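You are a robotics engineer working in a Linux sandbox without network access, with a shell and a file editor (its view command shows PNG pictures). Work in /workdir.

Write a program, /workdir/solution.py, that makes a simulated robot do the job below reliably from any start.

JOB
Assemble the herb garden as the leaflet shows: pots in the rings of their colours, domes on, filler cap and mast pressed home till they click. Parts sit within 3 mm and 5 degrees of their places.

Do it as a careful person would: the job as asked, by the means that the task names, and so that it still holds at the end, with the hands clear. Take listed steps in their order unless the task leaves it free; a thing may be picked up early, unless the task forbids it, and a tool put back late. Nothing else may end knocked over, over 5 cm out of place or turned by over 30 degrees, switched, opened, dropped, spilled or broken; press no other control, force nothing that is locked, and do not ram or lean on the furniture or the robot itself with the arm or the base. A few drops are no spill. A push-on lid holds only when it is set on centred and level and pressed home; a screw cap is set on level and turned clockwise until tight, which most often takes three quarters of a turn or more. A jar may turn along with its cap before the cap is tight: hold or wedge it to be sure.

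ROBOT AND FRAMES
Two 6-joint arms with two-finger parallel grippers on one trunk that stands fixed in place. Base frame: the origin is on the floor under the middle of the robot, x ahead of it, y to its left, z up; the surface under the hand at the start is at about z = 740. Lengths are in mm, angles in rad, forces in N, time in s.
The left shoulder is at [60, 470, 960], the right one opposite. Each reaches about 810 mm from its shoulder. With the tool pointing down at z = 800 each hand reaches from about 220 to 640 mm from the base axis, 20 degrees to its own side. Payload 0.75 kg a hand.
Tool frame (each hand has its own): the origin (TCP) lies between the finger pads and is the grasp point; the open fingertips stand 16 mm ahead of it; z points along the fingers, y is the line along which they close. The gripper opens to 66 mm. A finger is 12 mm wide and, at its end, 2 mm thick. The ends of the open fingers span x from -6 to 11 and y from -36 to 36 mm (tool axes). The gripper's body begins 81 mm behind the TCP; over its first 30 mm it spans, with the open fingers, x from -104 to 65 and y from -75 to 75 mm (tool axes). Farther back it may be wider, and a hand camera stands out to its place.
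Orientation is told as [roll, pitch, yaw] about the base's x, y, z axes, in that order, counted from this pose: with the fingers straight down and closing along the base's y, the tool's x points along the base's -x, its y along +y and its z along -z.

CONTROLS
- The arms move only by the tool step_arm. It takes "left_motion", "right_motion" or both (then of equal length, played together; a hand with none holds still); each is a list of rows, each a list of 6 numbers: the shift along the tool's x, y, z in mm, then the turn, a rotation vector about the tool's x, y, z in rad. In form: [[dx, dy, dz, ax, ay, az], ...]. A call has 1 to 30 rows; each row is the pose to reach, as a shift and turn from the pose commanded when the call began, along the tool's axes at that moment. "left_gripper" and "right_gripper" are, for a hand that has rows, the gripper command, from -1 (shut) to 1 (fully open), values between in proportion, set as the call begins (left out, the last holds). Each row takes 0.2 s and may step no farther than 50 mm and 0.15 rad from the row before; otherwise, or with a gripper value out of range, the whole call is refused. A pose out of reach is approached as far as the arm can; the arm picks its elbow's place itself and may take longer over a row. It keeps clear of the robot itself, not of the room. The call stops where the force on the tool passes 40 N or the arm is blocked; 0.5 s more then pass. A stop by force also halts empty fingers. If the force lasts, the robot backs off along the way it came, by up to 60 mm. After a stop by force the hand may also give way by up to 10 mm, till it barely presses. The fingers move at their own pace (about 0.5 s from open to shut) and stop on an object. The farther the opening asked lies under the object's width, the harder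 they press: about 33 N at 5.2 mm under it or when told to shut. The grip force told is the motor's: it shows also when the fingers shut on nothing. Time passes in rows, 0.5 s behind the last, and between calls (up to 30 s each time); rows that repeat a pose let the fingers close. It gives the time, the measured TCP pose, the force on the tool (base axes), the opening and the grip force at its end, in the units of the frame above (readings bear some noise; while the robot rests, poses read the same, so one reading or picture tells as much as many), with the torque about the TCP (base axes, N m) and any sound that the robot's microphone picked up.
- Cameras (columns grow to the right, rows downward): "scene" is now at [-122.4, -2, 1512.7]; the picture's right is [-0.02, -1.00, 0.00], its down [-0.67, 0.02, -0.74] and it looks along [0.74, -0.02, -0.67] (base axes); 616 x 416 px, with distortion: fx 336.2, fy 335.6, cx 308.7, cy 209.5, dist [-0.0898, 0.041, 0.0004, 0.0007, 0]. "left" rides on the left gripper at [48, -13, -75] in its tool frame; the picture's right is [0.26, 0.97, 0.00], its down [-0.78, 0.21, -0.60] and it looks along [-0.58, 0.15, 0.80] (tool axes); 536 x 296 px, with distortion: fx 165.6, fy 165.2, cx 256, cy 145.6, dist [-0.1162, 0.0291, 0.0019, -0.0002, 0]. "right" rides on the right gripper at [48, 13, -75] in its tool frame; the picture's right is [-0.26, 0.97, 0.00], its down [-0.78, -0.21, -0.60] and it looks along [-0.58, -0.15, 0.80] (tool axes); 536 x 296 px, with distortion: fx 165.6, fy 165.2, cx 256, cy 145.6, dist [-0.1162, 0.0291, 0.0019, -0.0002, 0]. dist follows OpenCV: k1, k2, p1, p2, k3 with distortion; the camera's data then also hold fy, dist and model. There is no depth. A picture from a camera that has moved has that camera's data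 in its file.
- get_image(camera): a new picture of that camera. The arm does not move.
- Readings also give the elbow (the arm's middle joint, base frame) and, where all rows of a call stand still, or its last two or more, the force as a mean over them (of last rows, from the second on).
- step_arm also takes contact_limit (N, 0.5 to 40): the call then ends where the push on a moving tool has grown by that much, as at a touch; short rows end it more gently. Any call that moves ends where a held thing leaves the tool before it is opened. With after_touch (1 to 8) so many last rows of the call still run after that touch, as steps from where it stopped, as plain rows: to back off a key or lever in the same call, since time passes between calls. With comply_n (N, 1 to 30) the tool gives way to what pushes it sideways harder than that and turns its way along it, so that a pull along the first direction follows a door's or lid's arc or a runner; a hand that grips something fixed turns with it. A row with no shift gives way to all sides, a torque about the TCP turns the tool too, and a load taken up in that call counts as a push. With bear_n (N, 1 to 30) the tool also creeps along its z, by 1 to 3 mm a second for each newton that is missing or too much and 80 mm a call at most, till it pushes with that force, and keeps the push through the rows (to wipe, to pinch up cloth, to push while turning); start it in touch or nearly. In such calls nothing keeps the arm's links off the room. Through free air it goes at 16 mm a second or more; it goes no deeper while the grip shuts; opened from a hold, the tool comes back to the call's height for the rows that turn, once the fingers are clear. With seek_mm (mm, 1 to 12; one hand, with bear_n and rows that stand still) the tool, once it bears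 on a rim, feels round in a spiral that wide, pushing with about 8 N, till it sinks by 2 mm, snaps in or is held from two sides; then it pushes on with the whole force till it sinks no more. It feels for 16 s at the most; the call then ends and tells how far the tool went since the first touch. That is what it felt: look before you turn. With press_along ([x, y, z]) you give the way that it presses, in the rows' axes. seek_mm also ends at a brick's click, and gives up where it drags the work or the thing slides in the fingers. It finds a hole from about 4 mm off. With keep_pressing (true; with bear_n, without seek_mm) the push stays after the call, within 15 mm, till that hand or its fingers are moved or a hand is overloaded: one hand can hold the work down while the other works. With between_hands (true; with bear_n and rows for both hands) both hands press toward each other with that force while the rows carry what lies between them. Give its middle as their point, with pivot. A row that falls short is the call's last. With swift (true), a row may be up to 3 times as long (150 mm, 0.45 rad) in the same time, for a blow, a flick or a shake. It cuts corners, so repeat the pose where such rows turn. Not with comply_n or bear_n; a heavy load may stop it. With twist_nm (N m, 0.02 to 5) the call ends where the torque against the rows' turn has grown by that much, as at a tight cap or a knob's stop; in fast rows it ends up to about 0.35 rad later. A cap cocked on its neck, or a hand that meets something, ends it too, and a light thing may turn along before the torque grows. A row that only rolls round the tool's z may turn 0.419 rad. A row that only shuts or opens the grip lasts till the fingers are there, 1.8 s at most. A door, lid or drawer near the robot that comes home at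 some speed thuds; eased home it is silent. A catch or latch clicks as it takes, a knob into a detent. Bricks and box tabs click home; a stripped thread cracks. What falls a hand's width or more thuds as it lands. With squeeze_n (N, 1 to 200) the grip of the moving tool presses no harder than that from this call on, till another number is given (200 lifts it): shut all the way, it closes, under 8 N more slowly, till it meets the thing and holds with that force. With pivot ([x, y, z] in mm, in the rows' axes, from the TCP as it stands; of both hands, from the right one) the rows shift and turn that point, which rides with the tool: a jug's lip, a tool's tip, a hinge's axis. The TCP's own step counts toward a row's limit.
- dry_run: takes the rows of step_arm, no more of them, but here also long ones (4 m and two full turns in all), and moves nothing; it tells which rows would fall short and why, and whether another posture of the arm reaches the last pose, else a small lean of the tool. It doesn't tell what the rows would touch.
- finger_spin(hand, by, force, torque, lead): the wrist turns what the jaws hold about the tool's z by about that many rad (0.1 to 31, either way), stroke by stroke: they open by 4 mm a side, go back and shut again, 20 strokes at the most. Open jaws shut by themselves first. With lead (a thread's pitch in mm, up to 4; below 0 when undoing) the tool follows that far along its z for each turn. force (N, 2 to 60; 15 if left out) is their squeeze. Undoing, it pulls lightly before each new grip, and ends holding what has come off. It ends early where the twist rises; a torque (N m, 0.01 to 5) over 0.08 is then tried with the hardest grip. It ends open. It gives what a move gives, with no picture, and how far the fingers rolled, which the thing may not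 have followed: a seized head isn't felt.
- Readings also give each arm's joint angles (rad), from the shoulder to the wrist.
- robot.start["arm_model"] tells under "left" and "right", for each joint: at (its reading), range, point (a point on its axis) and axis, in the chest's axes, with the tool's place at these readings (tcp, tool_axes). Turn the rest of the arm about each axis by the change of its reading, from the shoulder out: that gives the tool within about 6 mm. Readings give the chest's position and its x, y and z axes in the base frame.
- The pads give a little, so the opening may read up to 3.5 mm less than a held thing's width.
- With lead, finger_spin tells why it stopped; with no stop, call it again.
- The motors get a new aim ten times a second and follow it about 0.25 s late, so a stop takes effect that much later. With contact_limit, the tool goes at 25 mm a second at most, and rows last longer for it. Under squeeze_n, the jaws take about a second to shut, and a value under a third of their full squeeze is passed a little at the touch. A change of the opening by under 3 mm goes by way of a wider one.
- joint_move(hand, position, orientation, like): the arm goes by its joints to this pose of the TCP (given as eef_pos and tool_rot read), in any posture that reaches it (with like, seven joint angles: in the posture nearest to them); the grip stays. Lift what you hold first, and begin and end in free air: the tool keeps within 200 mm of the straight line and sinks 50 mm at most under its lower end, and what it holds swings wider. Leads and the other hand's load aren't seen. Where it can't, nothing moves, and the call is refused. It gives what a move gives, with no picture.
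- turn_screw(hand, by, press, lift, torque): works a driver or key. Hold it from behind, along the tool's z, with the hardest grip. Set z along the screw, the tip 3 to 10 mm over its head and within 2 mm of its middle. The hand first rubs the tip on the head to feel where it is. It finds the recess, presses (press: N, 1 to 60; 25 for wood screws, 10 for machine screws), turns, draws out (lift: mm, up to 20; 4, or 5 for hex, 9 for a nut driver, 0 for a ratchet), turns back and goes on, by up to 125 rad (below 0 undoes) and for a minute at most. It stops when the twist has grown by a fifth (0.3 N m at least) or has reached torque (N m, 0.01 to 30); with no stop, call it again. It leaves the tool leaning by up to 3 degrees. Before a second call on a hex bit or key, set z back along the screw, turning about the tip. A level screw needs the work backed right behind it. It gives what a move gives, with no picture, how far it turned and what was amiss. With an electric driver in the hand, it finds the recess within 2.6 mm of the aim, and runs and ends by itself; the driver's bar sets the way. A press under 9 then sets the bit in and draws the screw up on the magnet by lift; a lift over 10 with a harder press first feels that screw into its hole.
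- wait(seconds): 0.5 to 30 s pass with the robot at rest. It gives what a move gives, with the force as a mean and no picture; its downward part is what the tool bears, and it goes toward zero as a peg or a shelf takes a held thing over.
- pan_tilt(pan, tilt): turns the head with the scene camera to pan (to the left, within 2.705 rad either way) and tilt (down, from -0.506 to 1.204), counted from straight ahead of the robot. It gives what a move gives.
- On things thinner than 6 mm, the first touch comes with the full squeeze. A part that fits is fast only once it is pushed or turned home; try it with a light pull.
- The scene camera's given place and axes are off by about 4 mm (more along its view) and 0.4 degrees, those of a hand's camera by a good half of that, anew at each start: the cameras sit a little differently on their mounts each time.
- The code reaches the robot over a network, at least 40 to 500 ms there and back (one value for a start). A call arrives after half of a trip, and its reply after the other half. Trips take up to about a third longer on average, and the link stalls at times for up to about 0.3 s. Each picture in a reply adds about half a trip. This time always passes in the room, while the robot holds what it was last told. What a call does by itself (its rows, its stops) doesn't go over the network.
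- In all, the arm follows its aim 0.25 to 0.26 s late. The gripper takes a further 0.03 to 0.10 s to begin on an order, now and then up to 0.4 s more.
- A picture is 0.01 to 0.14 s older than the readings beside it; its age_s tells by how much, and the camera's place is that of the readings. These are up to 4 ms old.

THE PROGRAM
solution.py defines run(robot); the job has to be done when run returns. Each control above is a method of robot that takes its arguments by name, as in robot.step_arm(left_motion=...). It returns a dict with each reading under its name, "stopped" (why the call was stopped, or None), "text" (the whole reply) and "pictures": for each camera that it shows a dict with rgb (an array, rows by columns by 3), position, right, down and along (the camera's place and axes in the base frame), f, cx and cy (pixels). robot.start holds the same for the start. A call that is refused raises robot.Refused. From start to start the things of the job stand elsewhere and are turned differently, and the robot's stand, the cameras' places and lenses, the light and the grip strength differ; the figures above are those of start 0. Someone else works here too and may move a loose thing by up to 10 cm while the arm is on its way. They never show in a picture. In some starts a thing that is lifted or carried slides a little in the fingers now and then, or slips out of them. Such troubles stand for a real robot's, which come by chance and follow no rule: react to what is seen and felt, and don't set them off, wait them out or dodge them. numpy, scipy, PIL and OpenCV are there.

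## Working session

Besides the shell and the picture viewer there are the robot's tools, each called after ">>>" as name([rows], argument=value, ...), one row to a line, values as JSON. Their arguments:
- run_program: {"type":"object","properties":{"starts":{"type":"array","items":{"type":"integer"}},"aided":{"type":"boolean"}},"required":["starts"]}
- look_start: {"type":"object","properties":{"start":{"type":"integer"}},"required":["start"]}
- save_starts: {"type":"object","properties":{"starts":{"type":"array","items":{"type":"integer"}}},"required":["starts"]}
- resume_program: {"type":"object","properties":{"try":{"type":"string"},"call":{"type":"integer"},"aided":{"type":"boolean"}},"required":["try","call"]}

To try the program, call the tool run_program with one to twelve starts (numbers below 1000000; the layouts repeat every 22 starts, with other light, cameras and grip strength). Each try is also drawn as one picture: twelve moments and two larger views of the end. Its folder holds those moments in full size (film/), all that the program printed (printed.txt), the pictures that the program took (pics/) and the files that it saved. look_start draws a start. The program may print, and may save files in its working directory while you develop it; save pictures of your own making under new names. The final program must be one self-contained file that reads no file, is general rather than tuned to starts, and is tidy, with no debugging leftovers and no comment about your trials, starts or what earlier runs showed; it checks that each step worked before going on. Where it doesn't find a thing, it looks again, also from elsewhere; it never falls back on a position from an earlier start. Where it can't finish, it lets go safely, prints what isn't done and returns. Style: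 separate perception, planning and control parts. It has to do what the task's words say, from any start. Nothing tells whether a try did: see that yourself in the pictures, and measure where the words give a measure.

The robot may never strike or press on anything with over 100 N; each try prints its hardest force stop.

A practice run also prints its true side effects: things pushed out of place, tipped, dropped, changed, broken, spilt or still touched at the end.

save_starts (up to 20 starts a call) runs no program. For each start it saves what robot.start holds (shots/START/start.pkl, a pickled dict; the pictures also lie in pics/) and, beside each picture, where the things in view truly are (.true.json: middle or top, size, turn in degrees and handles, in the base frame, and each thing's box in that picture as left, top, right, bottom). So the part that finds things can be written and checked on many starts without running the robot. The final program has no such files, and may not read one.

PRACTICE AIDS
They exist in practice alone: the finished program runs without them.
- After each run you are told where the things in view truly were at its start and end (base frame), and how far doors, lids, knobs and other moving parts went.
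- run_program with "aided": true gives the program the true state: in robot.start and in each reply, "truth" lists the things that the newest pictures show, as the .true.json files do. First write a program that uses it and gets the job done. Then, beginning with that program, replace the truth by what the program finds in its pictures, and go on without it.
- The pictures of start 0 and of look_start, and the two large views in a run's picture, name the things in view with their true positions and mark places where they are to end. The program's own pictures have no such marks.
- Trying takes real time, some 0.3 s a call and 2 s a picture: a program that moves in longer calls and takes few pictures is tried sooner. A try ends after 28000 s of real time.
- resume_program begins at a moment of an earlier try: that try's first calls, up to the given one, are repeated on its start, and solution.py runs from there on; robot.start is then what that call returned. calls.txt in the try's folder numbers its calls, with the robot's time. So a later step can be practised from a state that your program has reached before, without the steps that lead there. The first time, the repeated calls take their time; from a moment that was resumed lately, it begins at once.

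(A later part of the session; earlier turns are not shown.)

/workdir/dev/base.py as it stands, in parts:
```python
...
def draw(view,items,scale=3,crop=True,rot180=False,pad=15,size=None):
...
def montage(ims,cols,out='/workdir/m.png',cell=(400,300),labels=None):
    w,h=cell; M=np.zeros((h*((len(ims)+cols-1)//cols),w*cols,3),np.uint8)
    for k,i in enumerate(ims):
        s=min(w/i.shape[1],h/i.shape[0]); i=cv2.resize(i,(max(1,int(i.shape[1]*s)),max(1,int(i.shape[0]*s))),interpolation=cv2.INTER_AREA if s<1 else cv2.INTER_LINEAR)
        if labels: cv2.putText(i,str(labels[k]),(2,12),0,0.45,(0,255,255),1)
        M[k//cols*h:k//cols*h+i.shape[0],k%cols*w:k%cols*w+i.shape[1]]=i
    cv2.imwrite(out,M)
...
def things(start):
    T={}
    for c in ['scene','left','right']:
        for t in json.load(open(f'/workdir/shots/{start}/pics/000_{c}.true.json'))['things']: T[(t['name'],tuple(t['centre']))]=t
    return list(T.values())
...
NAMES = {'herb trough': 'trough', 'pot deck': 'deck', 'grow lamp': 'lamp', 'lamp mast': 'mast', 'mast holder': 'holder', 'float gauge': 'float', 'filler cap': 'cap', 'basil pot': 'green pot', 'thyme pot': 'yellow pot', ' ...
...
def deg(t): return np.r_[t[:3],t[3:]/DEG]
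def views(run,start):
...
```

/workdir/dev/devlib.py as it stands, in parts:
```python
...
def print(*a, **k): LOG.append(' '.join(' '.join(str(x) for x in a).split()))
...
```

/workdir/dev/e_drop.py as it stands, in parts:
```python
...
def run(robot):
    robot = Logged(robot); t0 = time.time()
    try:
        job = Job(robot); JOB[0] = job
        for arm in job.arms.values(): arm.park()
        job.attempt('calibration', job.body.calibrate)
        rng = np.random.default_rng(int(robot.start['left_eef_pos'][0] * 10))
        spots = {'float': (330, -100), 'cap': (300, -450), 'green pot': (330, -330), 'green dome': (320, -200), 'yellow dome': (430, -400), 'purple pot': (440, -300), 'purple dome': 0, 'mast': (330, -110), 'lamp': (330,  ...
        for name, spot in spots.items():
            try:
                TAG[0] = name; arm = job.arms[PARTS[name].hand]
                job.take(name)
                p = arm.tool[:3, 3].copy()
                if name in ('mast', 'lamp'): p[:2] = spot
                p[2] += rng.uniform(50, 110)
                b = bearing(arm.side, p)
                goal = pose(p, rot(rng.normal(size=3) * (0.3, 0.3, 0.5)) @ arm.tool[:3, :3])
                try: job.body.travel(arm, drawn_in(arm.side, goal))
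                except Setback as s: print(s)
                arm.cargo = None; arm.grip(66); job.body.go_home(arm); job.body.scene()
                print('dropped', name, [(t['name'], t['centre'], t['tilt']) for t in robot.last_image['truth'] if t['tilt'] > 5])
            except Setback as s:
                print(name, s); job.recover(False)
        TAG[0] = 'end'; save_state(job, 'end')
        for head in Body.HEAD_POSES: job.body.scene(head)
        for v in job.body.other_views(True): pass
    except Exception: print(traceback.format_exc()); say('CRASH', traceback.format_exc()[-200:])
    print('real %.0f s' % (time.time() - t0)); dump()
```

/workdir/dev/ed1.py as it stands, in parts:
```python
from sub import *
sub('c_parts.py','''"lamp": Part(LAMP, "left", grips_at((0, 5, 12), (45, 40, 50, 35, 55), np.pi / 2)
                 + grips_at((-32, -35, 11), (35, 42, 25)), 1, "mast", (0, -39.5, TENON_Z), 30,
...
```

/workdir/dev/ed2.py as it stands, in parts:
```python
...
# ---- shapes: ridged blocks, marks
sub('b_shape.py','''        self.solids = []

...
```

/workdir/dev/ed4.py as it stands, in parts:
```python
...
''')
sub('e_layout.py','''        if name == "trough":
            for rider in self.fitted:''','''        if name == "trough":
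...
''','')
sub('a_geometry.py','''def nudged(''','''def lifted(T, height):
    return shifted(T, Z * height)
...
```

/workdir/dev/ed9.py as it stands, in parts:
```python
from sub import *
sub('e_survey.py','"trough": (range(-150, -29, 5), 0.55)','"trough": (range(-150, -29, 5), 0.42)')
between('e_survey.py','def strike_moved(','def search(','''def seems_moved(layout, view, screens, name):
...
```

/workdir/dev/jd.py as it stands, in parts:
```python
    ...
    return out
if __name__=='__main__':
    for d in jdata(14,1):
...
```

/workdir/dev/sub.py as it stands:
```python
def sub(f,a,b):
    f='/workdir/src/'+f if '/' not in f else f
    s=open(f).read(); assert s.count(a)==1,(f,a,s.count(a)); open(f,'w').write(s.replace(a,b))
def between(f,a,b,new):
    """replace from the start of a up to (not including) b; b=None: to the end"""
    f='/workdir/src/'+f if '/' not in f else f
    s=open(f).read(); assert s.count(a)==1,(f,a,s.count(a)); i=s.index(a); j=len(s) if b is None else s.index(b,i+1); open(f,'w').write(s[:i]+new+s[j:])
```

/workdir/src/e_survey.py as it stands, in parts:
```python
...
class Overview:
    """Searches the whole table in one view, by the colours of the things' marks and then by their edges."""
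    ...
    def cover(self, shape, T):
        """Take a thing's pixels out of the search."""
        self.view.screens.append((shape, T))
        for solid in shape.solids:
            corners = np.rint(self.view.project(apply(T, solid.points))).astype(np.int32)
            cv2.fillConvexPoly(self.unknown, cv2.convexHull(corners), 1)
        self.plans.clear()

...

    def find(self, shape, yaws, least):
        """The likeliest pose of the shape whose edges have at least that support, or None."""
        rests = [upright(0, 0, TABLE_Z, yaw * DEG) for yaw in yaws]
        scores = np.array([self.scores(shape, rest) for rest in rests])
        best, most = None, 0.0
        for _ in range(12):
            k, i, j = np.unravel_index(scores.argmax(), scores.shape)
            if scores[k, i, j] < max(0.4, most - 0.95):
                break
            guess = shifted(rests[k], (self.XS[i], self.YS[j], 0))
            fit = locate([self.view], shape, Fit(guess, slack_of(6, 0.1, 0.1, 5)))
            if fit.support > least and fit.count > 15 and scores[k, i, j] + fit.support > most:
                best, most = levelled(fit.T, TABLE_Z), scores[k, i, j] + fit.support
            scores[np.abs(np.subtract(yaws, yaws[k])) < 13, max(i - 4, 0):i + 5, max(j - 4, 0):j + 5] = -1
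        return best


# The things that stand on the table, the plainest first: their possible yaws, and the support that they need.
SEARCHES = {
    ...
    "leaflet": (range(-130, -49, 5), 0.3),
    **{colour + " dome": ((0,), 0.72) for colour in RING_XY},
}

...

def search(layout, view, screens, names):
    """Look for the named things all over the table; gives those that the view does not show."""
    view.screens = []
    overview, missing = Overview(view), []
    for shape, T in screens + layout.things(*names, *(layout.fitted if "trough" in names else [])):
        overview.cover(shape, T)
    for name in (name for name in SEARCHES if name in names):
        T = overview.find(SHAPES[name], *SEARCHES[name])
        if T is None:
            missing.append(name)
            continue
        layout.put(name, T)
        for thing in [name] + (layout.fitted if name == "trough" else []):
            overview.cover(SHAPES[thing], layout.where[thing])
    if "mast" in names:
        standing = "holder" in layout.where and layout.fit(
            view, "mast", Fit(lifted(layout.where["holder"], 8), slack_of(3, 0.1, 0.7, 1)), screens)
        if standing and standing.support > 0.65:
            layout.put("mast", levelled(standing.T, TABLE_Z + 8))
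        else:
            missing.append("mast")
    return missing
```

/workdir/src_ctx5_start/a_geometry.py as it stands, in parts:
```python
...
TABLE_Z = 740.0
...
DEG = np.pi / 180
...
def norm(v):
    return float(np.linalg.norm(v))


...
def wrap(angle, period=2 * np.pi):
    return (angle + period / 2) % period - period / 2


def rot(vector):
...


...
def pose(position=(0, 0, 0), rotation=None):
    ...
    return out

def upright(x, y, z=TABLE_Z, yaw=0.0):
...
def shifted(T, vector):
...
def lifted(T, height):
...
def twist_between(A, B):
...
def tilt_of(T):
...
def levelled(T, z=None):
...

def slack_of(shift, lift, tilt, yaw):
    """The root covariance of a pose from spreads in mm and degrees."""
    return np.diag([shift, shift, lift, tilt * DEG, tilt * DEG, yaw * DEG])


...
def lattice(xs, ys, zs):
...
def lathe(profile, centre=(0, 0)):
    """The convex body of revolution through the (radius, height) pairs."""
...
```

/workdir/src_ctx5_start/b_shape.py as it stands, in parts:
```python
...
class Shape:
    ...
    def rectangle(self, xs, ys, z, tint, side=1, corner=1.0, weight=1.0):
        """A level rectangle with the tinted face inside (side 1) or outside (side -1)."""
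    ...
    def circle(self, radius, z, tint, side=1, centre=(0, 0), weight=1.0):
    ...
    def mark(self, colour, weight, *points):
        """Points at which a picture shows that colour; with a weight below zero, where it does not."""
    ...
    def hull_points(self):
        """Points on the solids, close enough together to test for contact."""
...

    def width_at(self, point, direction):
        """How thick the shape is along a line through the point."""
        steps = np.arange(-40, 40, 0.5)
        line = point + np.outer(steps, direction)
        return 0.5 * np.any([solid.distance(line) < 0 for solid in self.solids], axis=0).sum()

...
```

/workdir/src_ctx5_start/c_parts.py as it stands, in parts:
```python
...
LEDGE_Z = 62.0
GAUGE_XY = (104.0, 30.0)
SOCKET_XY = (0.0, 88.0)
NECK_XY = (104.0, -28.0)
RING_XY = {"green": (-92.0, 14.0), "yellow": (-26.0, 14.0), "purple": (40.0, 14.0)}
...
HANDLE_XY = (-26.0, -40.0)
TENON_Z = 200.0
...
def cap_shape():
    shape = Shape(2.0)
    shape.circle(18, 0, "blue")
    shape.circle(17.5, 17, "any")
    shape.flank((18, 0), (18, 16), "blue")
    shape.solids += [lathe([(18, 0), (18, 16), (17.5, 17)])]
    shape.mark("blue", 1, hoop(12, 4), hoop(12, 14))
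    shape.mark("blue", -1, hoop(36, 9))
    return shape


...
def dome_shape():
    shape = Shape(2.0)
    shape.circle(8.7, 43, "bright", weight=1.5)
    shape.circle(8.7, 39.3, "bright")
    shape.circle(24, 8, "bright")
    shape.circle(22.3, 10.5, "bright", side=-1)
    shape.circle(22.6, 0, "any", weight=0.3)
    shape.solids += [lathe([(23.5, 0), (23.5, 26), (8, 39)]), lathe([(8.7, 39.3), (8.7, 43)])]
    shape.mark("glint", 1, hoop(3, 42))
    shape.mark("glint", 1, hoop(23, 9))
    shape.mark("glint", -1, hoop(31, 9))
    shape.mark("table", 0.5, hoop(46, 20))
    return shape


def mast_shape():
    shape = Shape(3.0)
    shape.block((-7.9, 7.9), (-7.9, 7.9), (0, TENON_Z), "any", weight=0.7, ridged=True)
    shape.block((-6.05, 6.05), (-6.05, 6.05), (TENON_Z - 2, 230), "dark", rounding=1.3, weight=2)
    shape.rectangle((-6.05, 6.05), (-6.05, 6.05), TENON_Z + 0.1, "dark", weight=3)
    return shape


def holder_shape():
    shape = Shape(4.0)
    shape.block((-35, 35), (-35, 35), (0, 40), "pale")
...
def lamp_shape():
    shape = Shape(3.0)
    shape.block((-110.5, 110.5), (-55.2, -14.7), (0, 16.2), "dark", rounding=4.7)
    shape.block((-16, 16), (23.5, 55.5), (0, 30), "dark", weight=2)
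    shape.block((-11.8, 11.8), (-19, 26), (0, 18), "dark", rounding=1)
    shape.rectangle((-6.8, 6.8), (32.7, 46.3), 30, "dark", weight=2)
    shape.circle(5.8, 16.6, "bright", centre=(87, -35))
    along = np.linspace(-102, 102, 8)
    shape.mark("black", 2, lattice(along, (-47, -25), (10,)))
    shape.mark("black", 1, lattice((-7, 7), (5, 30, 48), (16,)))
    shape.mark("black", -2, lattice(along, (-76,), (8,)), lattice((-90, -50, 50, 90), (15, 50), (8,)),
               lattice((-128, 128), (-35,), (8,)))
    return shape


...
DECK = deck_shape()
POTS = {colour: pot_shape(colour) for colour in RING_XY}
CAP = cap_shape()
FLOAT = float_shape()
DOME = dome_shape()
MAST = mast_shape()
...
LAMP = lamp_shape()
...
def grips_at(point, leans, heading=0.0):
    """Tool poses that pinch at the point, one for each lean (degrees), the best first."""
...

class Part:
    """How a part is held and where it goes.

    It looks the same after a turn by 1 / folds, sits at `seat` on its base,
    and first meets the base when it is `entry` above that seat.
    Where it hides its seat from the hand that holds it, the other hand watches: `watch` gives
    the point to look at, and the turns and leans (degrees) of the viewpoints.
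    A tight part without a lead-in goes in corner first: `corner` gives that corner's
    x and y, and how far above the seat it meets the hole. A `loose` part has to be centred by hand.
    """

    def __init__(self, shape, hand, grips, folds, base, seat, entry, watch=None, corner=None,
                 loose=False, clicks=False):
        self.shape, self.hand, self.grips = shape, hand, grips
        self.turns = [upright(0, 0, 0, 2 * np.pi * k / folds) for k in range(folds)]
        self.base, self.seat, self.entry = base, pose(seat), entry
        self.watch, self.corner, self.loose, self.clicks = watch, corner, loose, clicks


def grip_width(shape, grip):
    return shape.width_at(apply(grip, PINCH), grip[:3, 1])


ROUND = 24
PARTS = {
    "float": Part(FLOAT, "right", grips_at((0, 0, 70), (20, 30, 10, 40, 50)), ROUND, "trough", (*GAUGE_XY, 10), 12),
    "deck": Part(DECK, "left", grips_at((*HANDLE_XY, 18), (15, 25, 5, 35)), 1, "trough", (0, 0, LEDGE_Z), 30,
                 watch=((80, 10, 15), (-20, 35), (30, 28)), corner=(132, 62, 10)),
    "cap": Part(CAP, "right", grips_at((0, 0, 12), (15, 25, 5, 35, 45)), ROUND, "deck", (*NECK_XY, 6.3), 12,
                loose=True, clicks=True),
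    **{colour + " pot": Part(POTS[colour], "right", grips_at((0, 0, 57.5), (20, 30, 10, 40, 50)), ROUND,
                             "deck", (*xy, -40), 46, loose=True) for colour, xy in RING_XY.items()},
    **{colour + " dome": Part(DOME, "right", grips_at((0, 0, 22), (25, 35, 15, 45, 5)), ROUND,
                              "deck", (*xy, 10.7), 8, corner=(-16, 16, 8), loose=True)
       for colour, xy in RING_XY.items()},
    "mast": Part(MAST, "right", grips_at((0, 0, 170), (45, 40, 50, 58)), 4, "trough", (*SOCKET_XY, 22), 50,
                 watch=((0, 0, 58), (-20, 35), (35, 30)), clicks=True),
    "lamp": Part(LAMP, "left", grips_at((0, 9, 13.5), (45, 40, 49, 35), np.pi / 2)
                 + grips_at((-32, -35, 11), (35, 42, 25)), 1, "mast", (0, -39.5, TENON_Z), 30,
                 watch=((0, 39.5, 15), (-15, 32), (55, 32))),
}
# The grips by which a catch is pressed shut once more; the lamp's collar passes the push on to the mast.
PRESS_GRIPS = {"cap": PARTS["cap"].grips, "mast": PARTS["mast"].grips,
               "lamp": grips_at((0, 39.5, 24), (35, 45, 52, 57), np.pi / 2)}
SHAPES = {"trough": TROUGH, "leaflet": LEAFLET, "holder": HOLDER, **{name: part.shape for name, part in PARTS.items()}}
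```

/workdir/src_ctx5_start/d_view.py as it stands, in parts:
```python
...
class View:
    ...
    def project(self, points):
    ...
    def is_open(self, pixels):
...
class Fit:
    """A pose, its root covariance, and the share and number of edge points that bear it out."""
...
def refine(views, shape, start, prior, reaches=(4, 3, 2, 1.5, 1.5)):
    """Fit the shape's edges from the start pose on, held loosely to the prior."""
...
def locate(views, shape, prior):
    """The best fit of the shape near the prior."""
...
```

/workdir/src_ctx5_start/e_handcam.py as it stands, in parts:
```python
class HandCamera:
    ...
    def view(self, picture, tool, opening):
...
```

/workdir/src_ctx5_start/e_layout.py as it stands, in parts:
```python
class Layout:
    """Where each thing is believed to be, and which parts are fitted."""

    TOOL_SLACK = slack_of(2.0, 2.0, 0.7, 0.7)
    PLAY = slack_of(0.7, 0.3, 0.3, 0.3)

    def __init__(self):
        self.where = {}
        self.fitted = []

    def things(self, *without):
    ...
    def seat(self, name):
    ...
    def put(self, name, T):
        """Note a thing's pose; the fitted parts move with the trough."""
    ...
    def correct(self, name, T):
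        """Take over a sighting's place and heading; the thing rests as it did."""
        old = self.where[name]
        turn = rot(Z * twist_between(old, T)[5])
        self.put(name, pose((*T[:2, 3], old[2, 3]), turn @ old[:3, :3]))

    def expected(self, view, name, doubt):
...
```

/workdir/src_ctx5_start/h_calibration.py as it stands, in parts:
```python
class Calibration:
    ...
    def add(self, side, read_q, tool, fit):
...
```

View /workdir/m.png

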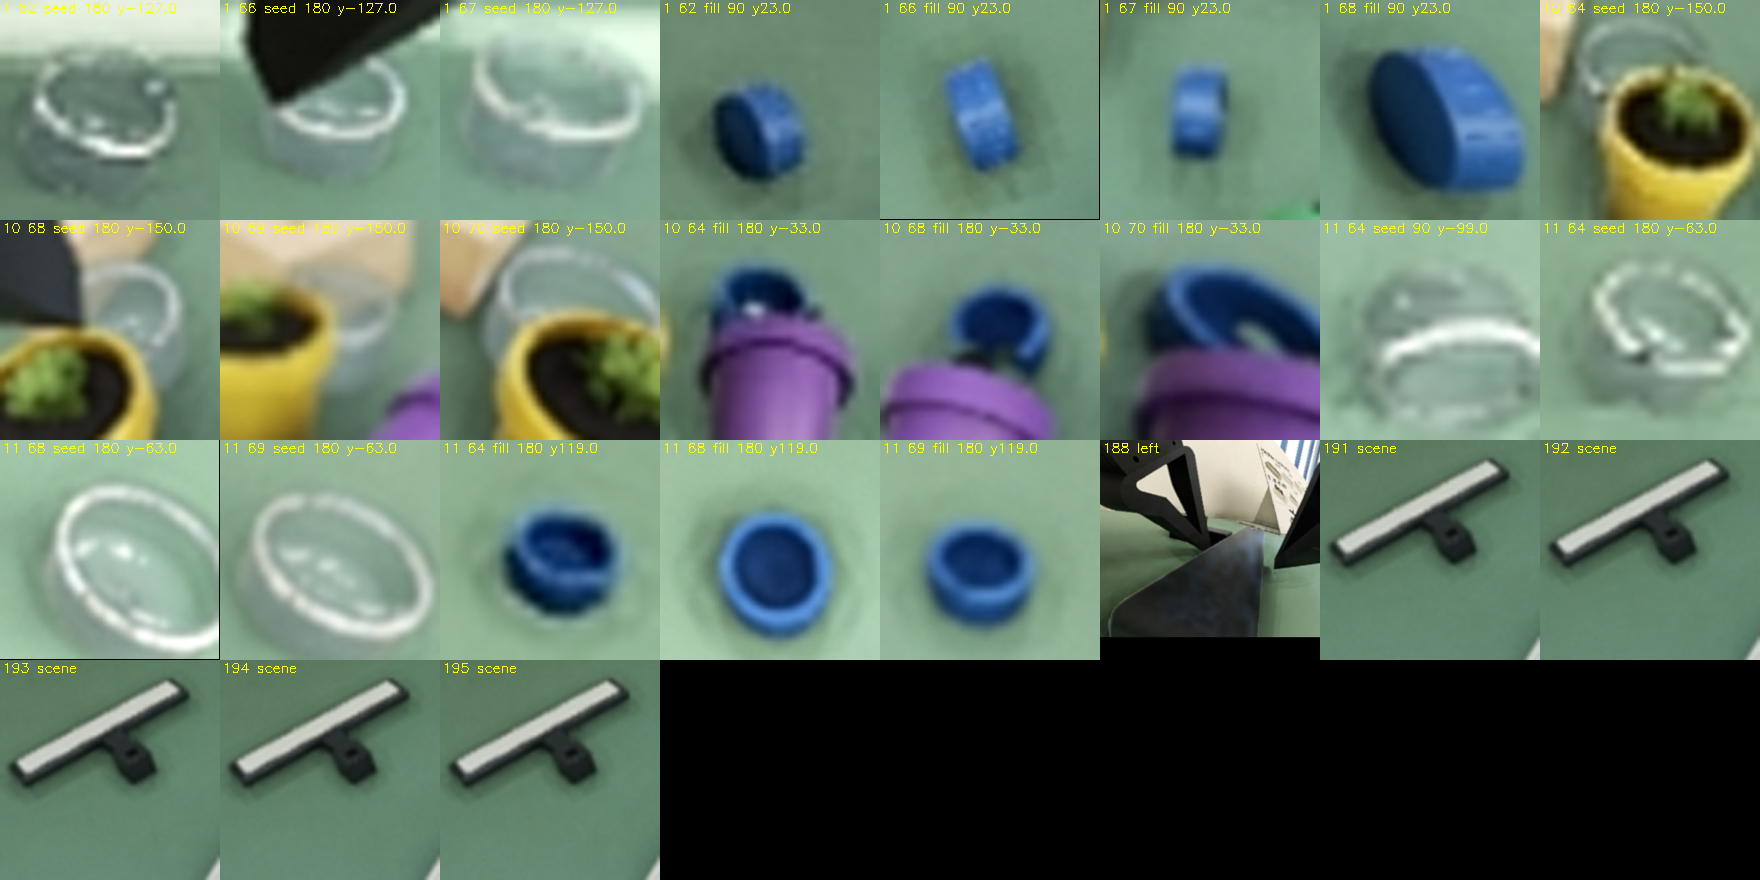

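```bash
cd /workdir/dev; python - <<'E'
from sub import *
sub('a_geometry.py','''def slack_of(''','''def slid(T, target):
    """T after a level shift and a turn about the vertical have brought it to the target."""
    return pose((*target[:2, 3], T[2, 3]), rot(Z * twist_between(T, target)[5]) @ T[:3, :3])


def slack_of(''')
sub('e_layout.py','''        old = self.where[name]
        turn = rot(Z * twist_between(old, T)[5])
        self.put(name, pose((*T[:2, 3], old[2, 3]), turn @ old[:3, :3]))
''','''        self.put(name, slid(self.where[name], T))
''')
sub('b_shape.py','''    def width_at(''','''    def resting(self, tilt):
        """The pose in which the shape lies on the table at the origin, tipped about its x axis (degrees)."""
        turn = rot(X * tilt * DEG)
        _, across, height = (self.hull_points() @ turn.T).T
        return pose((0, -(across.min() + across.max()) / 2 if tilt else 0, TABLE_Z - height.min() * bool(tilt)), turn)

    def width_at(''')
sub('c_parts.py','''    shape.circle(17.5, 17, "any")
''','''    shape.circle(13.7, 0, "dark", weight=2)
    shape.circle(17.5, 17, "any")
''')
sub('c_parts.py','''    shape.circle(22.6, 0, "any", weight=0.3)
''','''    shape.circle(22.6, 0, "any", weight=0.3)
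    shape.circle(20, 0, "bright", side=-1)
''')
sub('c_parts.py','''TENON_Z + 0.1, "dark", weight=3)
''','''TENON_Z + 0.1, "dark", weight=3)
    along = np.linspace(10, 220, 8)
    shape.mark("table", -1, lattice((0,), (0,), along))
    shape.mark("table", 1, lattice((-22, 22), (0,), along))
    shape.mark("black", 0.3, (0, 0, 215))
''')
sub('c_parts.py','''    shape.circle(5.8, 16.6, "bright", centre=(87, -35))
''','''    shape.circle(5.8, 16.6, "bright", centre=(87, -35))
    shape.rectangle((-100, 100), (-47, -23), -0.3, "bright")
''')
E
cat > u6.py <<'E'
from base import *
from scipy.optimize import minimize
v=views(22,102)[191]; c=v.W['lamp'][:3,3]; print(c)
best=None
for yaw in range(0,360,10):
    g=upright(c[0],c[1],0,yaw*DEG)@LAMP.resting(170)
    f=locate([v],LAMP,Fit(g,slack_of(12,.1,.1,5)))
    if best is None or f.support>best.support: best=f
print(best.support,best.count,best.T)
best=refine([v],LAMP,best.T,Fit(best.T,slack_of(3,3,2,2))); print(best.support,tilt_of(best.T)/DEG)
montage([draw(v,[(LAMP,best.T)],scale=10)],1,cell=(1100,700))
E
python u6.py
```

```text
[585. 270. 726.]
0.7759731778520759 305 [[  0.65  -0.75  -0.13 600.75]
 [ -0.76  -0.64  -0.11 262.5 ]
 [  0.     0.17  -0.98 765.46]
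 [  0.     0.     0.     1.  ]]
0.7696902241924509 171.17303489345448
```

View /workdir/m.png

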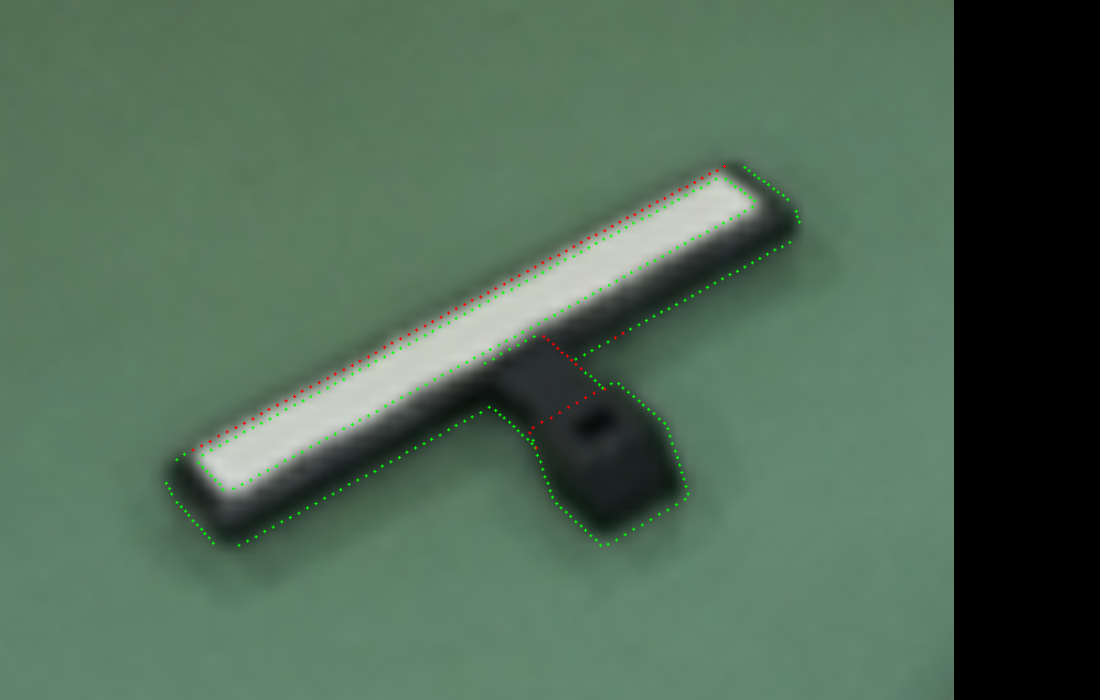

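```bash
cd /workdir/dev; python - <<'E'
from sub import *
between('e_survey.py','    def find(self','# The things that stand on the table','''    def find(self, shape, tilt, yaws, least):
        """The merit and the likeliest pose of the shape at that tilt, or None; its edges need the least support."""
        rest = shape.resting(tilt)
        rests = [upright(0, 0, 0, yaw * DEG) @ rest for yaw in yaws]
        scores = np.array([self.scores(shape, rest) for rest in rests])
        best, most = None, 0.0
        for _ in range(24 if tilt else 12):
            k, i, j = np.unravel_index(scores.argmax(), scores.shape)
            if scores[k, i, j] < max(0.3 if tilt else 0.4, most - 0.95):
                break
            guess = shifted(rests[k], (self.XS[i], self.YS[j], 0))
            fit = locate([self.view], shape, Fit(guess, slack_of(6, 0.1, 0.1, 5)))
            if fit.support > least and fit.count > 15 and scores[k, i, j] + fit.support > most:
                best, most = slid(guess, fit.T), scores[k, i, j] + fit.support
                self.info = (scores[k, i, j], fit.support, fit.count)
            scores[np.abs(np.subtract(yaws, yaws[k])) < 13, max(i - 4, 0):i + 5, max(j - 4, 0):j + 5] = -1
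        return most, best


''')
E
cat > u7.py <<'E'
from base import *
import time
RESTS={'float':(0,99,90),'cap':(0,90,180),'pot':(0,80),'dome':(0,90,180),'mast':(0,90),'lamp':(0,-90,170)}
INV={v:k for k,v in NAMES.items()}
def test(v,name,t,others,label,ims,lab):
    kind=name.split()[-1]; shape=SHAPES[name]; v.screens=[]; o=Overview(v); c=np.array(t['centre'])
    # local search only: mask out the far field
    res=[]
    old=o.scores
    def sc(shape,rest):
        s=old(shape,rest); d=np.hypot(*np.meshgrid(o.XS-c[0],o.YS-c[1],indexing='ij')); return np.where(d<45,s,0)
    o.scores=sc
    for s_,T in others: o.cover(s_,T)
    t0=time.time()
    for tilt in RESTS[kind]:
        yaws=(0,) if tilt in (0,180) and kind not in('mast','lamp') else range(0,360,6 if kind in('mast','lamp') else 15)
        o.info=(0,0,0); m,T=o.find(shape,tilt,yaws,0.3); res.append((tilt,o.info,T))
    best=max(res,key=lambda r:r[1][0]+r[1][1]); b2=max(res,key=lambda r:r[1][1])
    print(label,name,'true',t['tilt'],'|',' '.join('%d:%.2f/%.2f/%d'%(r[0],*r[1]) for r in res),'->',best[0],b2[0],'%.1fs'%(time.time()-t0))
    if b2[2] is not None: ims.append(draw(v,[(shape,b2[2])],scale=6,pad=6)); lab.append(f'{label} {b2[0]}')
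if __name__=='__main__':
  ims=[];lab=[]
  for s in (1,5,10,11):
    V=views(25,s); E=[(i,v) for i,v in enumerate(V) if v.tag=='end']
    T={(t['name'],tuple(t['centre'])):t for i,v in E[:1] for t in v.e['truth'] if t['tilt']>5 and t['centre'][2]>700}
    for t in T.values():
        c=np.array(t['centre']); name=NAMES[t['name']]; name='green dome' if name=='dome' else name
        if len(sys.argv)>1 and name.split()[-1] not in sys.argv[1:]: continue
        for i,v in [E[0]]+E[4:7]:
            if v.is_open(v.project(c)[None])[0] and (v.hand=='scene' or norm(v.eye-c)<420 and abs(v.project(c)[0]-256)<170): test(v,name,t,[],f'{s}/{i}{v.hand[0]}',ims,lab)
  montage(ims,10,cell=(190,170),labels=lab)
E
time python u7.py
```

```text
1/62s float true 100 | 0:0.00/0.00/0 99:0.61/0.77/111 90:0.63/0.81/119 -> 90 90 2.5s
1/67r float true 100 | 0:0.00/0.00/0 99:0.33/0.82/22 90:0.37/0.54/48 -> 99 99 3.4s
1/68r float true 100 | 0:0.49/0.49/32 99:0.61/0.97/85 90:0.54/0.86/76 -> 99 99 2.3s
1/62s green pot true 80 | 0:0.76/0.42/94 80:0.77/0.85/156 -> 80 80 2.9s
1/66r green pot true 80 | 0:0.00/0.00/0 80:0.54/0.39/53 -> 80 80 5.0s
1/67r green pot true 80 | 0:0.67/0.31/67 80:0.78/0.79/132 -> 80 80 3.9s
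1/62s purple pot true 80 | 0:0.00/0.00/0 80:0.80/0.78/164 -> 80 80 1.9s
1/67r purple pot true 80 | 0:0.00/0.00/0 80:0.79/0.89/153 -> 80 80 2.7s
1/62s green dome true 180 | 0:0.57/0.42/35 90:0.58/0.50/48 180:0.46/0.50/116 -> 90 90 3.8s
1/66r green dome true 180 | 0:0.00/0.00/0 90:0.57/0.59/26 180:0.58/0.55/51 -> 90 90 3.5s
1/62s cap true 90 | 0:0.85/0.71/72 90:0.87/0.98/100 180:0.86/0.50/78 -> 90 90 1.2s
1/66r cap true 90 | 0:0.72/0.52/52 90:0.58/0.70/92 180:0.00/0.00/0 -> 90 90 3.0s
1/67r cap true 90 | 0:0.75/0.34/33 90:0.67/0.78/78 180:0.00/0.00/0 -> 90 90 2.9s
1/68r cap true 90 | 0:0.89/0.52/53 90:0.89/1.00/101 180:0.89/0.30/44 -> 90 90 1.2s
1/62s mast true 90 | 0:0.00/0.00/0 90:0.83/0.66/192 -> 90 90 1.9s
1/67r mast true 90 | 0:0.00/0.00/0 90:0.55/0.94/149 -> 90 90 1.2s
5/64s float true 100 | 0:0.00/0.00/0 99:0.00/0.00/0 90:0.00/0.00/0 -> 0 0 1.5s
5/64s green pot true 80 | 0:0.67/0.44/98 80:0.68/0.77/143 -> 80 80 4.2s
5/69r green pot true 80 | 0:0.00/0.00/0 80:0.60/0.66/115 -> 80 80 4.6s
5/64s purple pot true 80 | 0:0.47/0.41/90 80:0.82/0.82/167 -> 80 80 1.7s
5/69r purple pot true 80 | 0:0.00/0.00/0 80:0.81/0.87/151 -> 80 80 3.9s
5/64s mast true 90 | 0:0.00/0.00/0 90:0.91/0.90/215 -> 90 90 1.2s
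5/70r mast true 90 | 0:0.00/0.00/0 90:0.72/0.59/72 -> 90 90 3.4s
10/64s float true 90 | 0:0.00/0.00/0 99:0.70/0.83/126 90:0.64/0.85/125 -> 99 90 2.2s
10/69r float true 90 | 0:0.00/0.00/0 99:0.68/0.90/127 90:0.79/0.87/125 -> 90 99 1.8s
10/64s green pot true 80 | 0:0.54/0.45/109 80:0.71/0.73/157 -> 80 80 4.0s
10/69r green pot true 80 | 0:0.00/0.00/0 80:0.75/0.66/124 -> 80 80 5.0s
10/64s green dome true 180 | 0:0.60/0.60/68 90:0.61/0.66/65 180:0.59/0.58/99 -> 90 90 4.1s
10/68r green dome true 180 | 0:0.67/0.60/57 90:0.63/0.53/58 180:0.67/0.41/78 -> 0 0 4.2s
10/70r green dome true 180 | 0:0.54/0.49/44 90:0.60/0.50/54 180:0.65/0.37/73 -> 90 90 4.1s
10/64s purple pot true 80 | 0:0.86/0.46/104 80:0.83/0.93/170 -> 80 80 2.3s
10/68r purple pot true 80 | 0:0.00/0.00/0 80:0.76/0.81/144 -> 80 80 3.7s
10/69r purple pot true 80 | 0:0.79/0.36/72 80:0.78/0.83/136 -> 80 80 3.9s
10/64s cap true 180 | 0:0.00/0.00/0 90:0.45/0.64/63 180:0.45/0.60/74 -> 90 90 2.7s
10/68r cap true 180 | 0:0.48/0.51/51 90:0.55/0.56/59 180:0.49/0.62/78 -> 180 180 3.0s
10/64s mast true 90 | 0:0.00/0.00/0 90:0.81/0.82/217 -> 90 90 1.4s
11/64s green pot true 80 | 0:0.77/0.47/118 80:0.76/0.95/198 -> 80 80 1.8s
11/69r green pot true 80 | 0:0.00/0.00/0 80:0.63/0.75/42 -> 80 80 4.2s
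11/64s green dome true 90 | 0:0.60/0.32/31 90:0.59/0.49/47 180:0.42/0.36/72 -> 90 90 3.7s
11/64s purple pot true 80 | 0:0.76/0.43/96 80:0.75/0.96/201 -> 80 80 1.6s
11/68r purple pot true 80 | 0:0.75/0.37/56 80:0.71/0.87/127 -> 80 80 3.5s
11/69r purple pot true 80 | 0:0.81/0.37/75 80:0.84/0.88/157 -> 80 80 2.6s
11/70r purple pot true 80 | 0:0.00/0.00/0 80:0.59/0.73/125 -> 80 80 5.0s
11/64s green dome true 180 | 0:0.51/0.40/31 90:0.55/0.60/63 180:0.54/0.59/129 -> 90 90 3.7s
11/68r green dome true 180 | 0:0.58/0.31/33 90:0.59/0.47/41 180:0.77/0.54/89 -> 180 180 4.2s
11/69r green dome true 180 | 0:0.46/0.42/42 90:0.67/0.44/38 180:0.61/0.45/72 -> 90 180 4.0s
11/64s cap true 180 | 0:0.61/0.91/93 90:0.63/0.88/89 180:0.63/0.85/117 -> 0 0 1.8s
11/68r cap true 180 | 0:0.81/0.94/92 90:0.64/0.60/58 180:0.83/0.91/124 -> 0 0 3.1s
11/69r cap true 180 | 0:0.75/0.73/75 90:0.73/0.58/62 180:0.78/0.80/108 -> 180 180 3.3s
11/64s mast true 90 | 0:0.42/0.33/52 90:0.92/0.92/228 -> 90 90 2.0s
real	3m2.284s
user	4m36.780s
sys	0m3.979s
```

View /workdir/m.png

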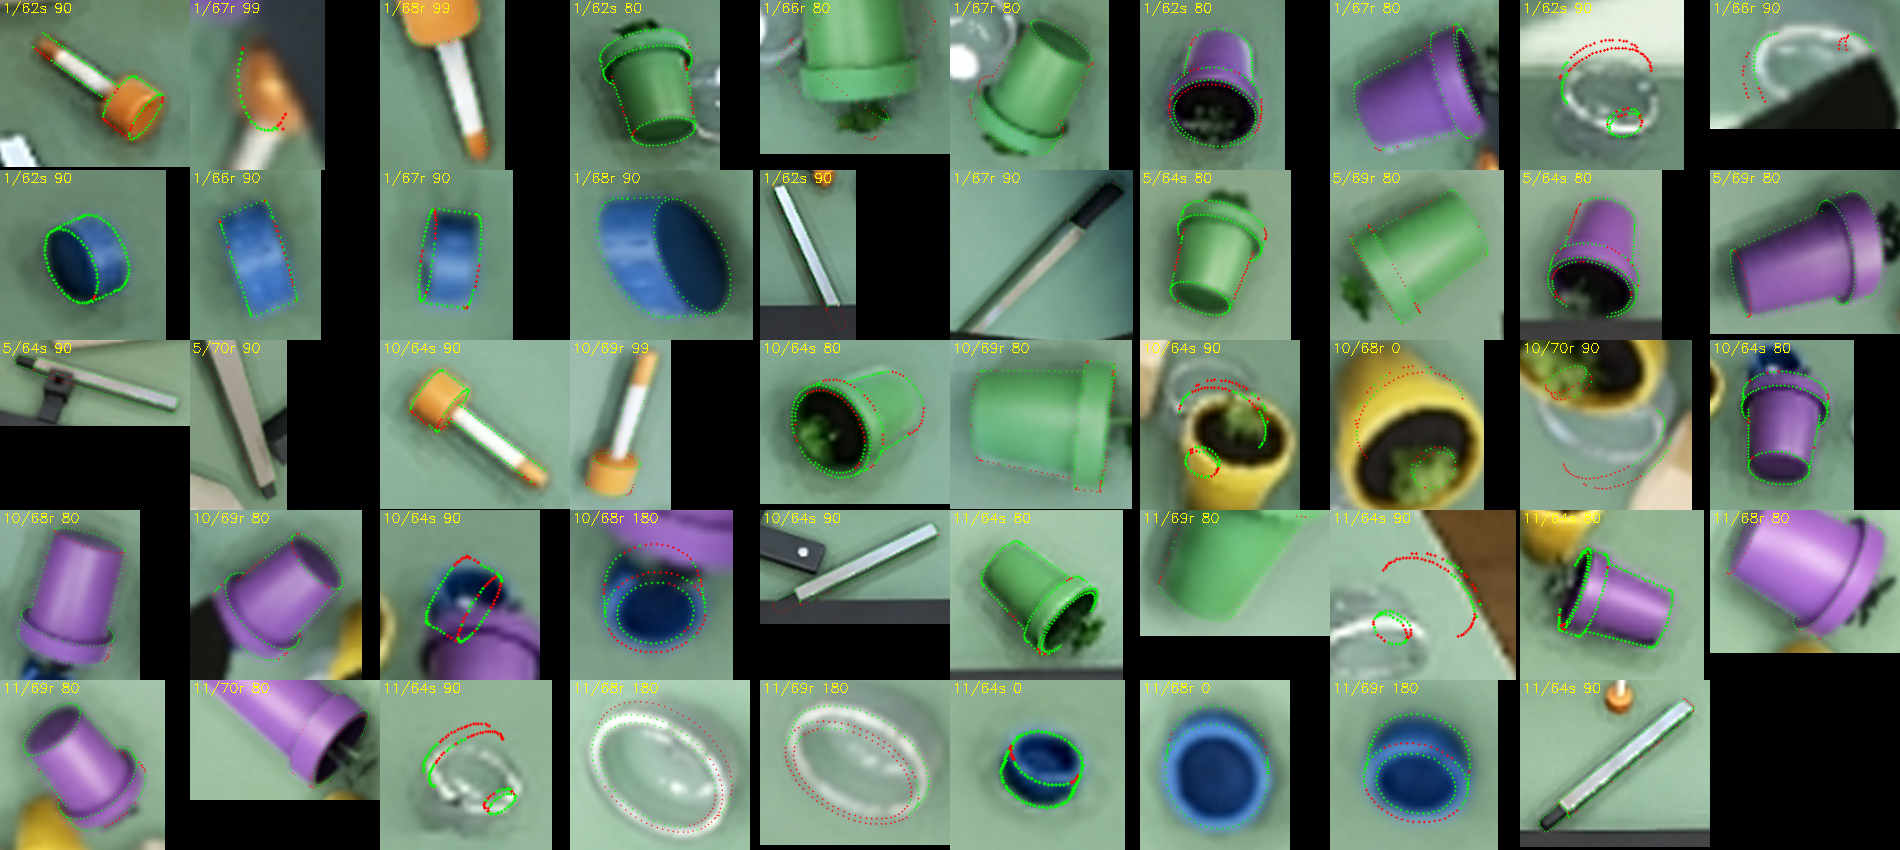

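```bash
cd /workdir/dev; python - <<'E'
from sub import *
sub('c_parts.py','''    shape.circle(22.3, 10.5, "bright", side=-1)
''','''    shape.circle(20.3, 8, "bright", side=-1)
''')
sub('c_parts.py','''    shape.circle(20, 0, "bright", side=-1)
''','')
sub('c_parts.py','lathe([(23.5, 0), (23.5, 26), (8, 39)])','lathe([(23.5, 8), (23.5, 26), (8, 39)])')
E
python u7.py dome
```

```text
1/62s green dome true 180 | 0:0.57/0.41/35 90:0.58/0.51/50 180:0.46/0.66/154 -> 180 180 3.7s
1/66r green dome true 180 | 0:0.00/0.00/0 90:0.53/0.59/28 180:0.58/0.79/86 -> 180 180 4.1s
10/64s green dome true 180 | 0:0.60/0.62/87 90:0.62/0.73/89 180:0.65/0.46/97 -> 90 90 4.2s
10/68r green dome true 180 | 0:0.67/0.58/62 90:0.61/0.55/67 180:0.55/0.64/102 -> 0 180 4.3s
10/70r green dome true 180 | 0:0.54/0.47/44 90:0.63/0.46/57 180:0.50/0.56/115 -> 90 180 4.2s
11/64s green dome true 90 | 0:0.60/0.33/43 90:0.60/0.43/92 180:0.42/0.40/86 -> 90 90 3.8s
11/64s green dome true 180 | 0:0.51/0.39/31 90:0.58/0.59/75 180:0.54/0.80/176 -> 180 180 3.9s
11/68r green dome true 180 | 0:0.00/0.00/0 90:0.65/0.46/46 180:0.77/0.67/129 -> 180 180 4.1s
11/69r green dome true 180 | 0:0.46/0.42/47 90:0.68/0.41/36 180:0.61/0.85/150 -> 180 180 3.9s
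```

View /workdir/m.png

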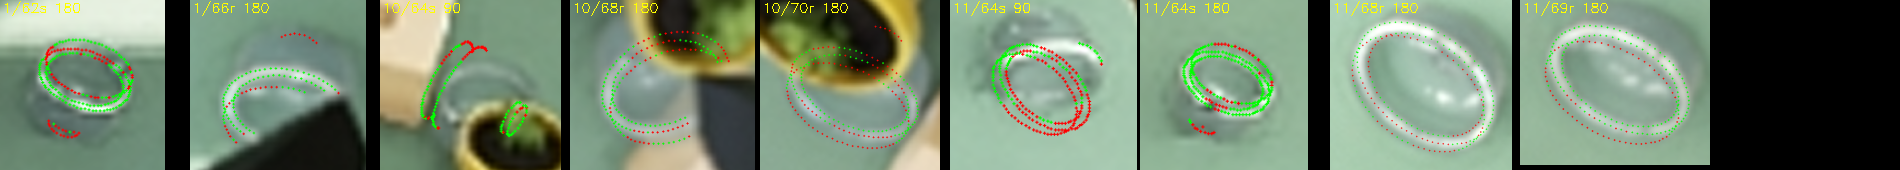

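```bash
cd /workdir/dev; python - <<'E'
from sub import *
# ---- parts
between('c_parts.py','class Part:','def grip_width','''def both_rolls(point, leans, heading=0.0):
    """Those grips, and the same with the hand rolled over."""
    return grips_at(point, leans, heading) + grips_at(point, np.negative(leans), heading + np.pi)


class Part:
    """How a part is held and where it goes.

    It looks the same after a turn by 1 / folds, sits at `seat` on its base,
    and first meets the base when it is `entry` above that seat.
    Where it hides its seat from the hand that holds it, the other hand watches: `watch` gives
    the point to look at, and the turns and leans (degrees) of the viewpoints.
    A tight part without a lead-in goes in corner first: `corner` gives that corner's
    x and y, and how far above the seat it meets the hole. A `loose` part has to be centred by hand.
    It can rest on the table at the `tilts` (degrees about its x axis, the steadiest first);
    the `spare_grips` serve only to move it or to turn it over.
    """

    def __init__(self, shape, hand, grips, folds, base, seat, entry, watch=None, corner=None,
                 loose=False, clicks=False, tilts=(0,), spare_grips=()):
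        self.shape, self.hand, self.grips = shape, hand, grips
        self.turns = [upright(0, 0, 0, 2 * np.pi * k / folds) for k in range(folds)]
        self.base, self.seat, self.entry = base, pose(seat), entry
        self.watch, self.corner, self.loose, self.clicks = watch, corner, loose, clicks
        self.tilts, self.spare_grips = tilts, list(spare_grips)


''')
between('c_parts.py','PARTS = {','# The grips by which','''PARTS = {
    "float": Part(FLOAT, "right", grips_at((0, 0, 70), (20, 30, 10, 40, 50)), ROUND, "trough", (*GAUGE_XY, 10), 12,
                  tilts=(0, 99, 90), spare_grips=both_rolls((0, 0, 11), (40, 52, 62, 95))),
    "deck": Part(DECK, "left", grips_at((*HANDLE_XY, 18), (15, 25, 5, 35)), 1, "trough", (0, 0, LEDGE_Z), 30,
                 watch=((80, 10, 15), (-20, 35), (30, 28)), corner=(132, 62, 10),
                 spare_grips=both_rolls((*HANDLE_XY, 18), (15, 35, 55), np.pi) + grips_at((*HANDLE_XY, 18), (45, 55))),
    "cap": Part(CAP, "right", grips_at((0, 0, 12), (15, 25, 5, 35, 45)), ROUND, "deck", (*NECK_XY, 6.3), 12,
                loose=True, clicks=True, tilts=(0, 90, 180),
                spare_grips=both_rolls((0, 0, 11), (35, 55)) + both_rolls((0, 0, 8.5), (90,))
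                + both_rolls((0, 0, 6), (125, 145))),
    **{colour + " pot": Part(POTS[colour], "right", grips_at((0, 0, 57.5), (20, 30, 10, 40, 50)), ROUND,
                             "deck", (*xy, -40), 46, loose=True, tilts=(0, 80),
                             spare_grips=both_rolls((0, 0, 50), (35, 50, 65, 80))) for colour, xy in RING_XY.items()},
    **{colour + " dome": Part(DOME, "right", grips_at((0, 0, 22), (25, 35, 15, 45, 5)), ROUND,
                              "deck", (*xy, 10.7), 8, corner=(-16, 16, 8), loose=True, tilts=(0, 180, 90),
                              spare_grips=both_rolls((0, 0, 16), (35, 55, 90, 125, 145)))
       for colour, xy in RING_XY.items()},
    "mast": Part(MAST, "right", grips_at((0, 0, 170), (45, 40, 50)) + grips_at((-3, 0, 170), (58,)), 4,
                 "trough", (*SOCKET_XY, 22), 50, watch=((0, 0, 58), (-20, 35), (35, 30)), clicks=True,
                 tilts=(90, 0), spare_grips=both_rolls((-3, 0, 115), (70, 90, 110))),
    "lamp": Part(LAMP, "left", grips_at((0, 9, 13.5), (45, 40, 49, 35), np.pi / 2)
                 + grips_at((-32, -35, 11), (35, 42, 25)), 1, "mast", (0, -39.5, TENON_Z), 30,
                 watch=((0, 39.5, 15), (-15, 32), (55, 32)), tilts=(0, -90, 170),
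                 spare_grips=both_rolls((0, 9, 5), (135, 145, 190), np.pi / 2) + both_rolls((0, 9, 12), (0,), np.pi / 2)
                 + grips_at((0, 6, 14), (55,), np.pi / 2)),
}
''')
# ---- search
between('e_survey.py','    def find(self','# The things that stand on the table','''    def find(self, shape, tilt, yaws, least):
        """The likeliest fit of the shape resting at that tilt whose edges have at least that support, or None."""
        rest = shape.resting(tilt)
        rests = [upright(0, 0, 0, yaw * DEG) @ rest for yaw in yaws]
        scores = np.array([self.scores(shape, rest) for rest in rests])
        best, most = None, 0.0
        for _ in range(24 if tilt else 12):
            k, i, j = np.unravel_index(scores.argmax(), scores.shape)
            if scores[k, i, j] < max(0.4, most - 0.95):
                break
            guess = shifted(rests[k], (self.XS[i], self.YS[j], 0))
            fit = locate([self.view], shape, Fit(guess, slack_of(6, 0.1, 0.1, 5)))
            if fit.support > least and fit.count > 15 and scores[k, i, j] + fit.support > most:
                best, most = fit, scores[k, i, j] + fit.support
                best.T = slid(guess, fit.T)
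            scores[np.abs(np.subtract(yaws, yaws[k])) < 13, max(i - 4, 0):i + 5, max(j - 4, 0):j + 5] = -1
        return best

    def find_thing(self, name, may_have_fallen):
        """The pose of the thing in the way of resting that its edges bear out best, or None."""
        yaws, least = SEARCHES[name]
        fits = [self.find(SHAPES[name], 0, yaws, least)]
        if may_have_fallen:
            step = 15 if len(yaws) == 1 else 6
            fits += [self.find(SHAPES[name], tilt, yaws if tilt == 180 else range(0, 360, step), 0.6)
                     for tilt in PARTS[name].tilts if tilt]
        fits = [fit for fit in fits if fit]
        return max(fits, key=lambda fit: fit.support ** 3 * fit.count).T if fits else None


''')
sub('e_survey.py','''    **{colour + " dome": ((0,), 0.72) for colour in RING_XY},
''','''    "mast": (range(0, 90, 15), 0.7),
    **{colour + " dome": ((0,), 0.72) for colour in RING_XY},
''')
between('e_survey.py','def search(',None,'''def mast_in_holder(layout, view):
    """The pose of the mast if the view shows it standing in its holder, or None."""
    if "holder" not in layout.where:
        return None
    fit = locate([view], MAST, Fit(lifted(layout.where["holder"], 8), slack_of(3, 0.1, 0.7, 1)))
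    return levelled(fit.T, TABLE_Z + 8) if fit.support > 0.65 else None


def search(layout, view, screens, names):
    """Look for the named things all over the table; gives those that the view does not show."""
    view.screens = []
    overview, missing = Overview(view), []
    for shape, T in screens + layout.things(*names, *(layout.fitted if "trough" in names else [])):
        overview.cover(shape, T)
    for name in (name for name in SEARCHES if name in names):
        T = mast_in_holder(layout, view) if name == "mast" else None
        if T is None and (name != "mast" or name in layout.handled):
            T = overview.find_thing(name, name in layout.handled)
        if T is None:
            missing.append(name)
            continue
        layout.put(name, T)
        for thing in [name] + (layout.fitted if name == "trough" else []):
            overview.cover(SHAPES[thing], layout.where[thing])
    return missing
''')
sub('e_layout.py','''    """Where each thing is believed to be, and which parts are fitted."""''','''    """Where each thing is believed to be, which parts have been handled, and which are fitted."""''')
sub('e_layout.py','''        self.fitted = []
''','''        self.handled = set()
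        self.fitted = []
''')
E
cat > u8.py <<'E'
from base import *
import time
# all first scenes: plain search must be right; with handled=all no false fallen
part=int(sys.argv[1]); seen=set(); k=0
for p in sorted(glob.glob('/workdir/runs/0[12][0-9]_start*/log.pkl'))[::-1]:
    run,start=int(p.split('/')[-2][:3]),int(p.split('/')[-2].split('start')[1])
    if start in seen or run<14: continue
    try: V=views(run,start)
    except Exception as e: continue
    v=V[0]
    if v.hand!='scene' or not v.W or 'trough' not in v.W or v.W['trough'][0,3]<480: continue
    seen.add(start); k+=1
    if k%2!=part: continue
    W=v.W; W['holder']=W.get('mast')
    for handled in (set(),set(PARTS)):
        L=Layout(); L.handled=handled; t0=time.time(); miss=search(L,v,[],list(SHAPES)); line=''
        d=(L.where['trough']-W['trough'])[:3,3]
        for n,T in L.where.items():
            if n=='leaflet' or (n not in W and 'dome' not in n): continue
            R=min((W[m] for m in W if 'dome' in m),key=lambda R:norm(T-R)) if 'dome' in n else W[n]
            e=deg(twist_between(R,T)); y=wrap(e[5],90) if n in('trough','deck','lamp','mast','holder') else 0
            if tilt_of(T)>.1: line+=' %s TILT %.0f'%(n,tilt_of(T)/DEG)
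            elif norm((e[:3]-d)[:2])>6.5 or abs(y)>3: line+=' %s %.0f/%.0f'%(n,norm((e[:3]-d)[:2]),y)
        print(run,start,len(handled),'missing',miss,line,'%.0fs'%(time.time()-t0),flush=True)
E
export OMP_NUM_THREADS=1; (timeout 560 python u8.py 0 > /tmp/a.txt 2>&1 &  timeout 560 python u8.py 1 > /tmp/b.txt 2>&1; wait); cat /tmp/a.txt /tmp/b.txt
```

```text
25 11 0 missing []  7s
25 11 11 missing []  green dome TILT 90 56s
25 1 0 missing []  8s
25 1 11 missing []  72s
23 7 0 missing []  lamp 7/-1 9s
23 7 11 missing []  lamp 7/-1 green dome TILT 90 61s
23 2 0 missing []  deck 7/-0 12s
23 2 11 missing []  deck 7/-0 purple dome TILT 90 54s
22 110 0 missing []  green pot 7/0 holder 6/-4 mast 6/-4 yellow dome 7/0 10s
22 110 11 missing []  green pot 7/0 holder 6/-4 mast 6/-4 yellow dome TILT 90 56s
22 108 0 missing []  12s
22 108 11 missing []  74s
22 106 0 missing []  7s
22 106 11 missing []  green dome TILT 90 yellow dome TILT 90 purple dome TILT 90 51s
22 104 0 missing []  10s
25 5 0 missing []  9s
25 5 11 missing []  62s
25 10 0 missing ['cap']  8s
25 10 11 missing []  cap TILT 90 yellow dome TILT 90 57s
23 9 0 missing []  holder 2/-4 mast 3/-4 12s
23 9 11 missing []  holder 2/-4 mast 3/-4 68s
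23 4 0 missing []  12s
23 4 11 missing []  green dome TILT 90 yellow dome TILT 90 64s
22 111 0 missing []  holder 3/4 mast 3/4 9s
22 111 11 missing []  holder 3/4 mast 3/4 green dome TILT 180 yellow dome TILT 90 purple dome TILT 180 56s
22 109 0 missing []  9s
22 109 11 missing []  purple dome TILT 90 58s
22 107 0 missing []  8s
22 107 11 missing []  green dome TILT 90 59s
22 105 0 missing []  8s
```

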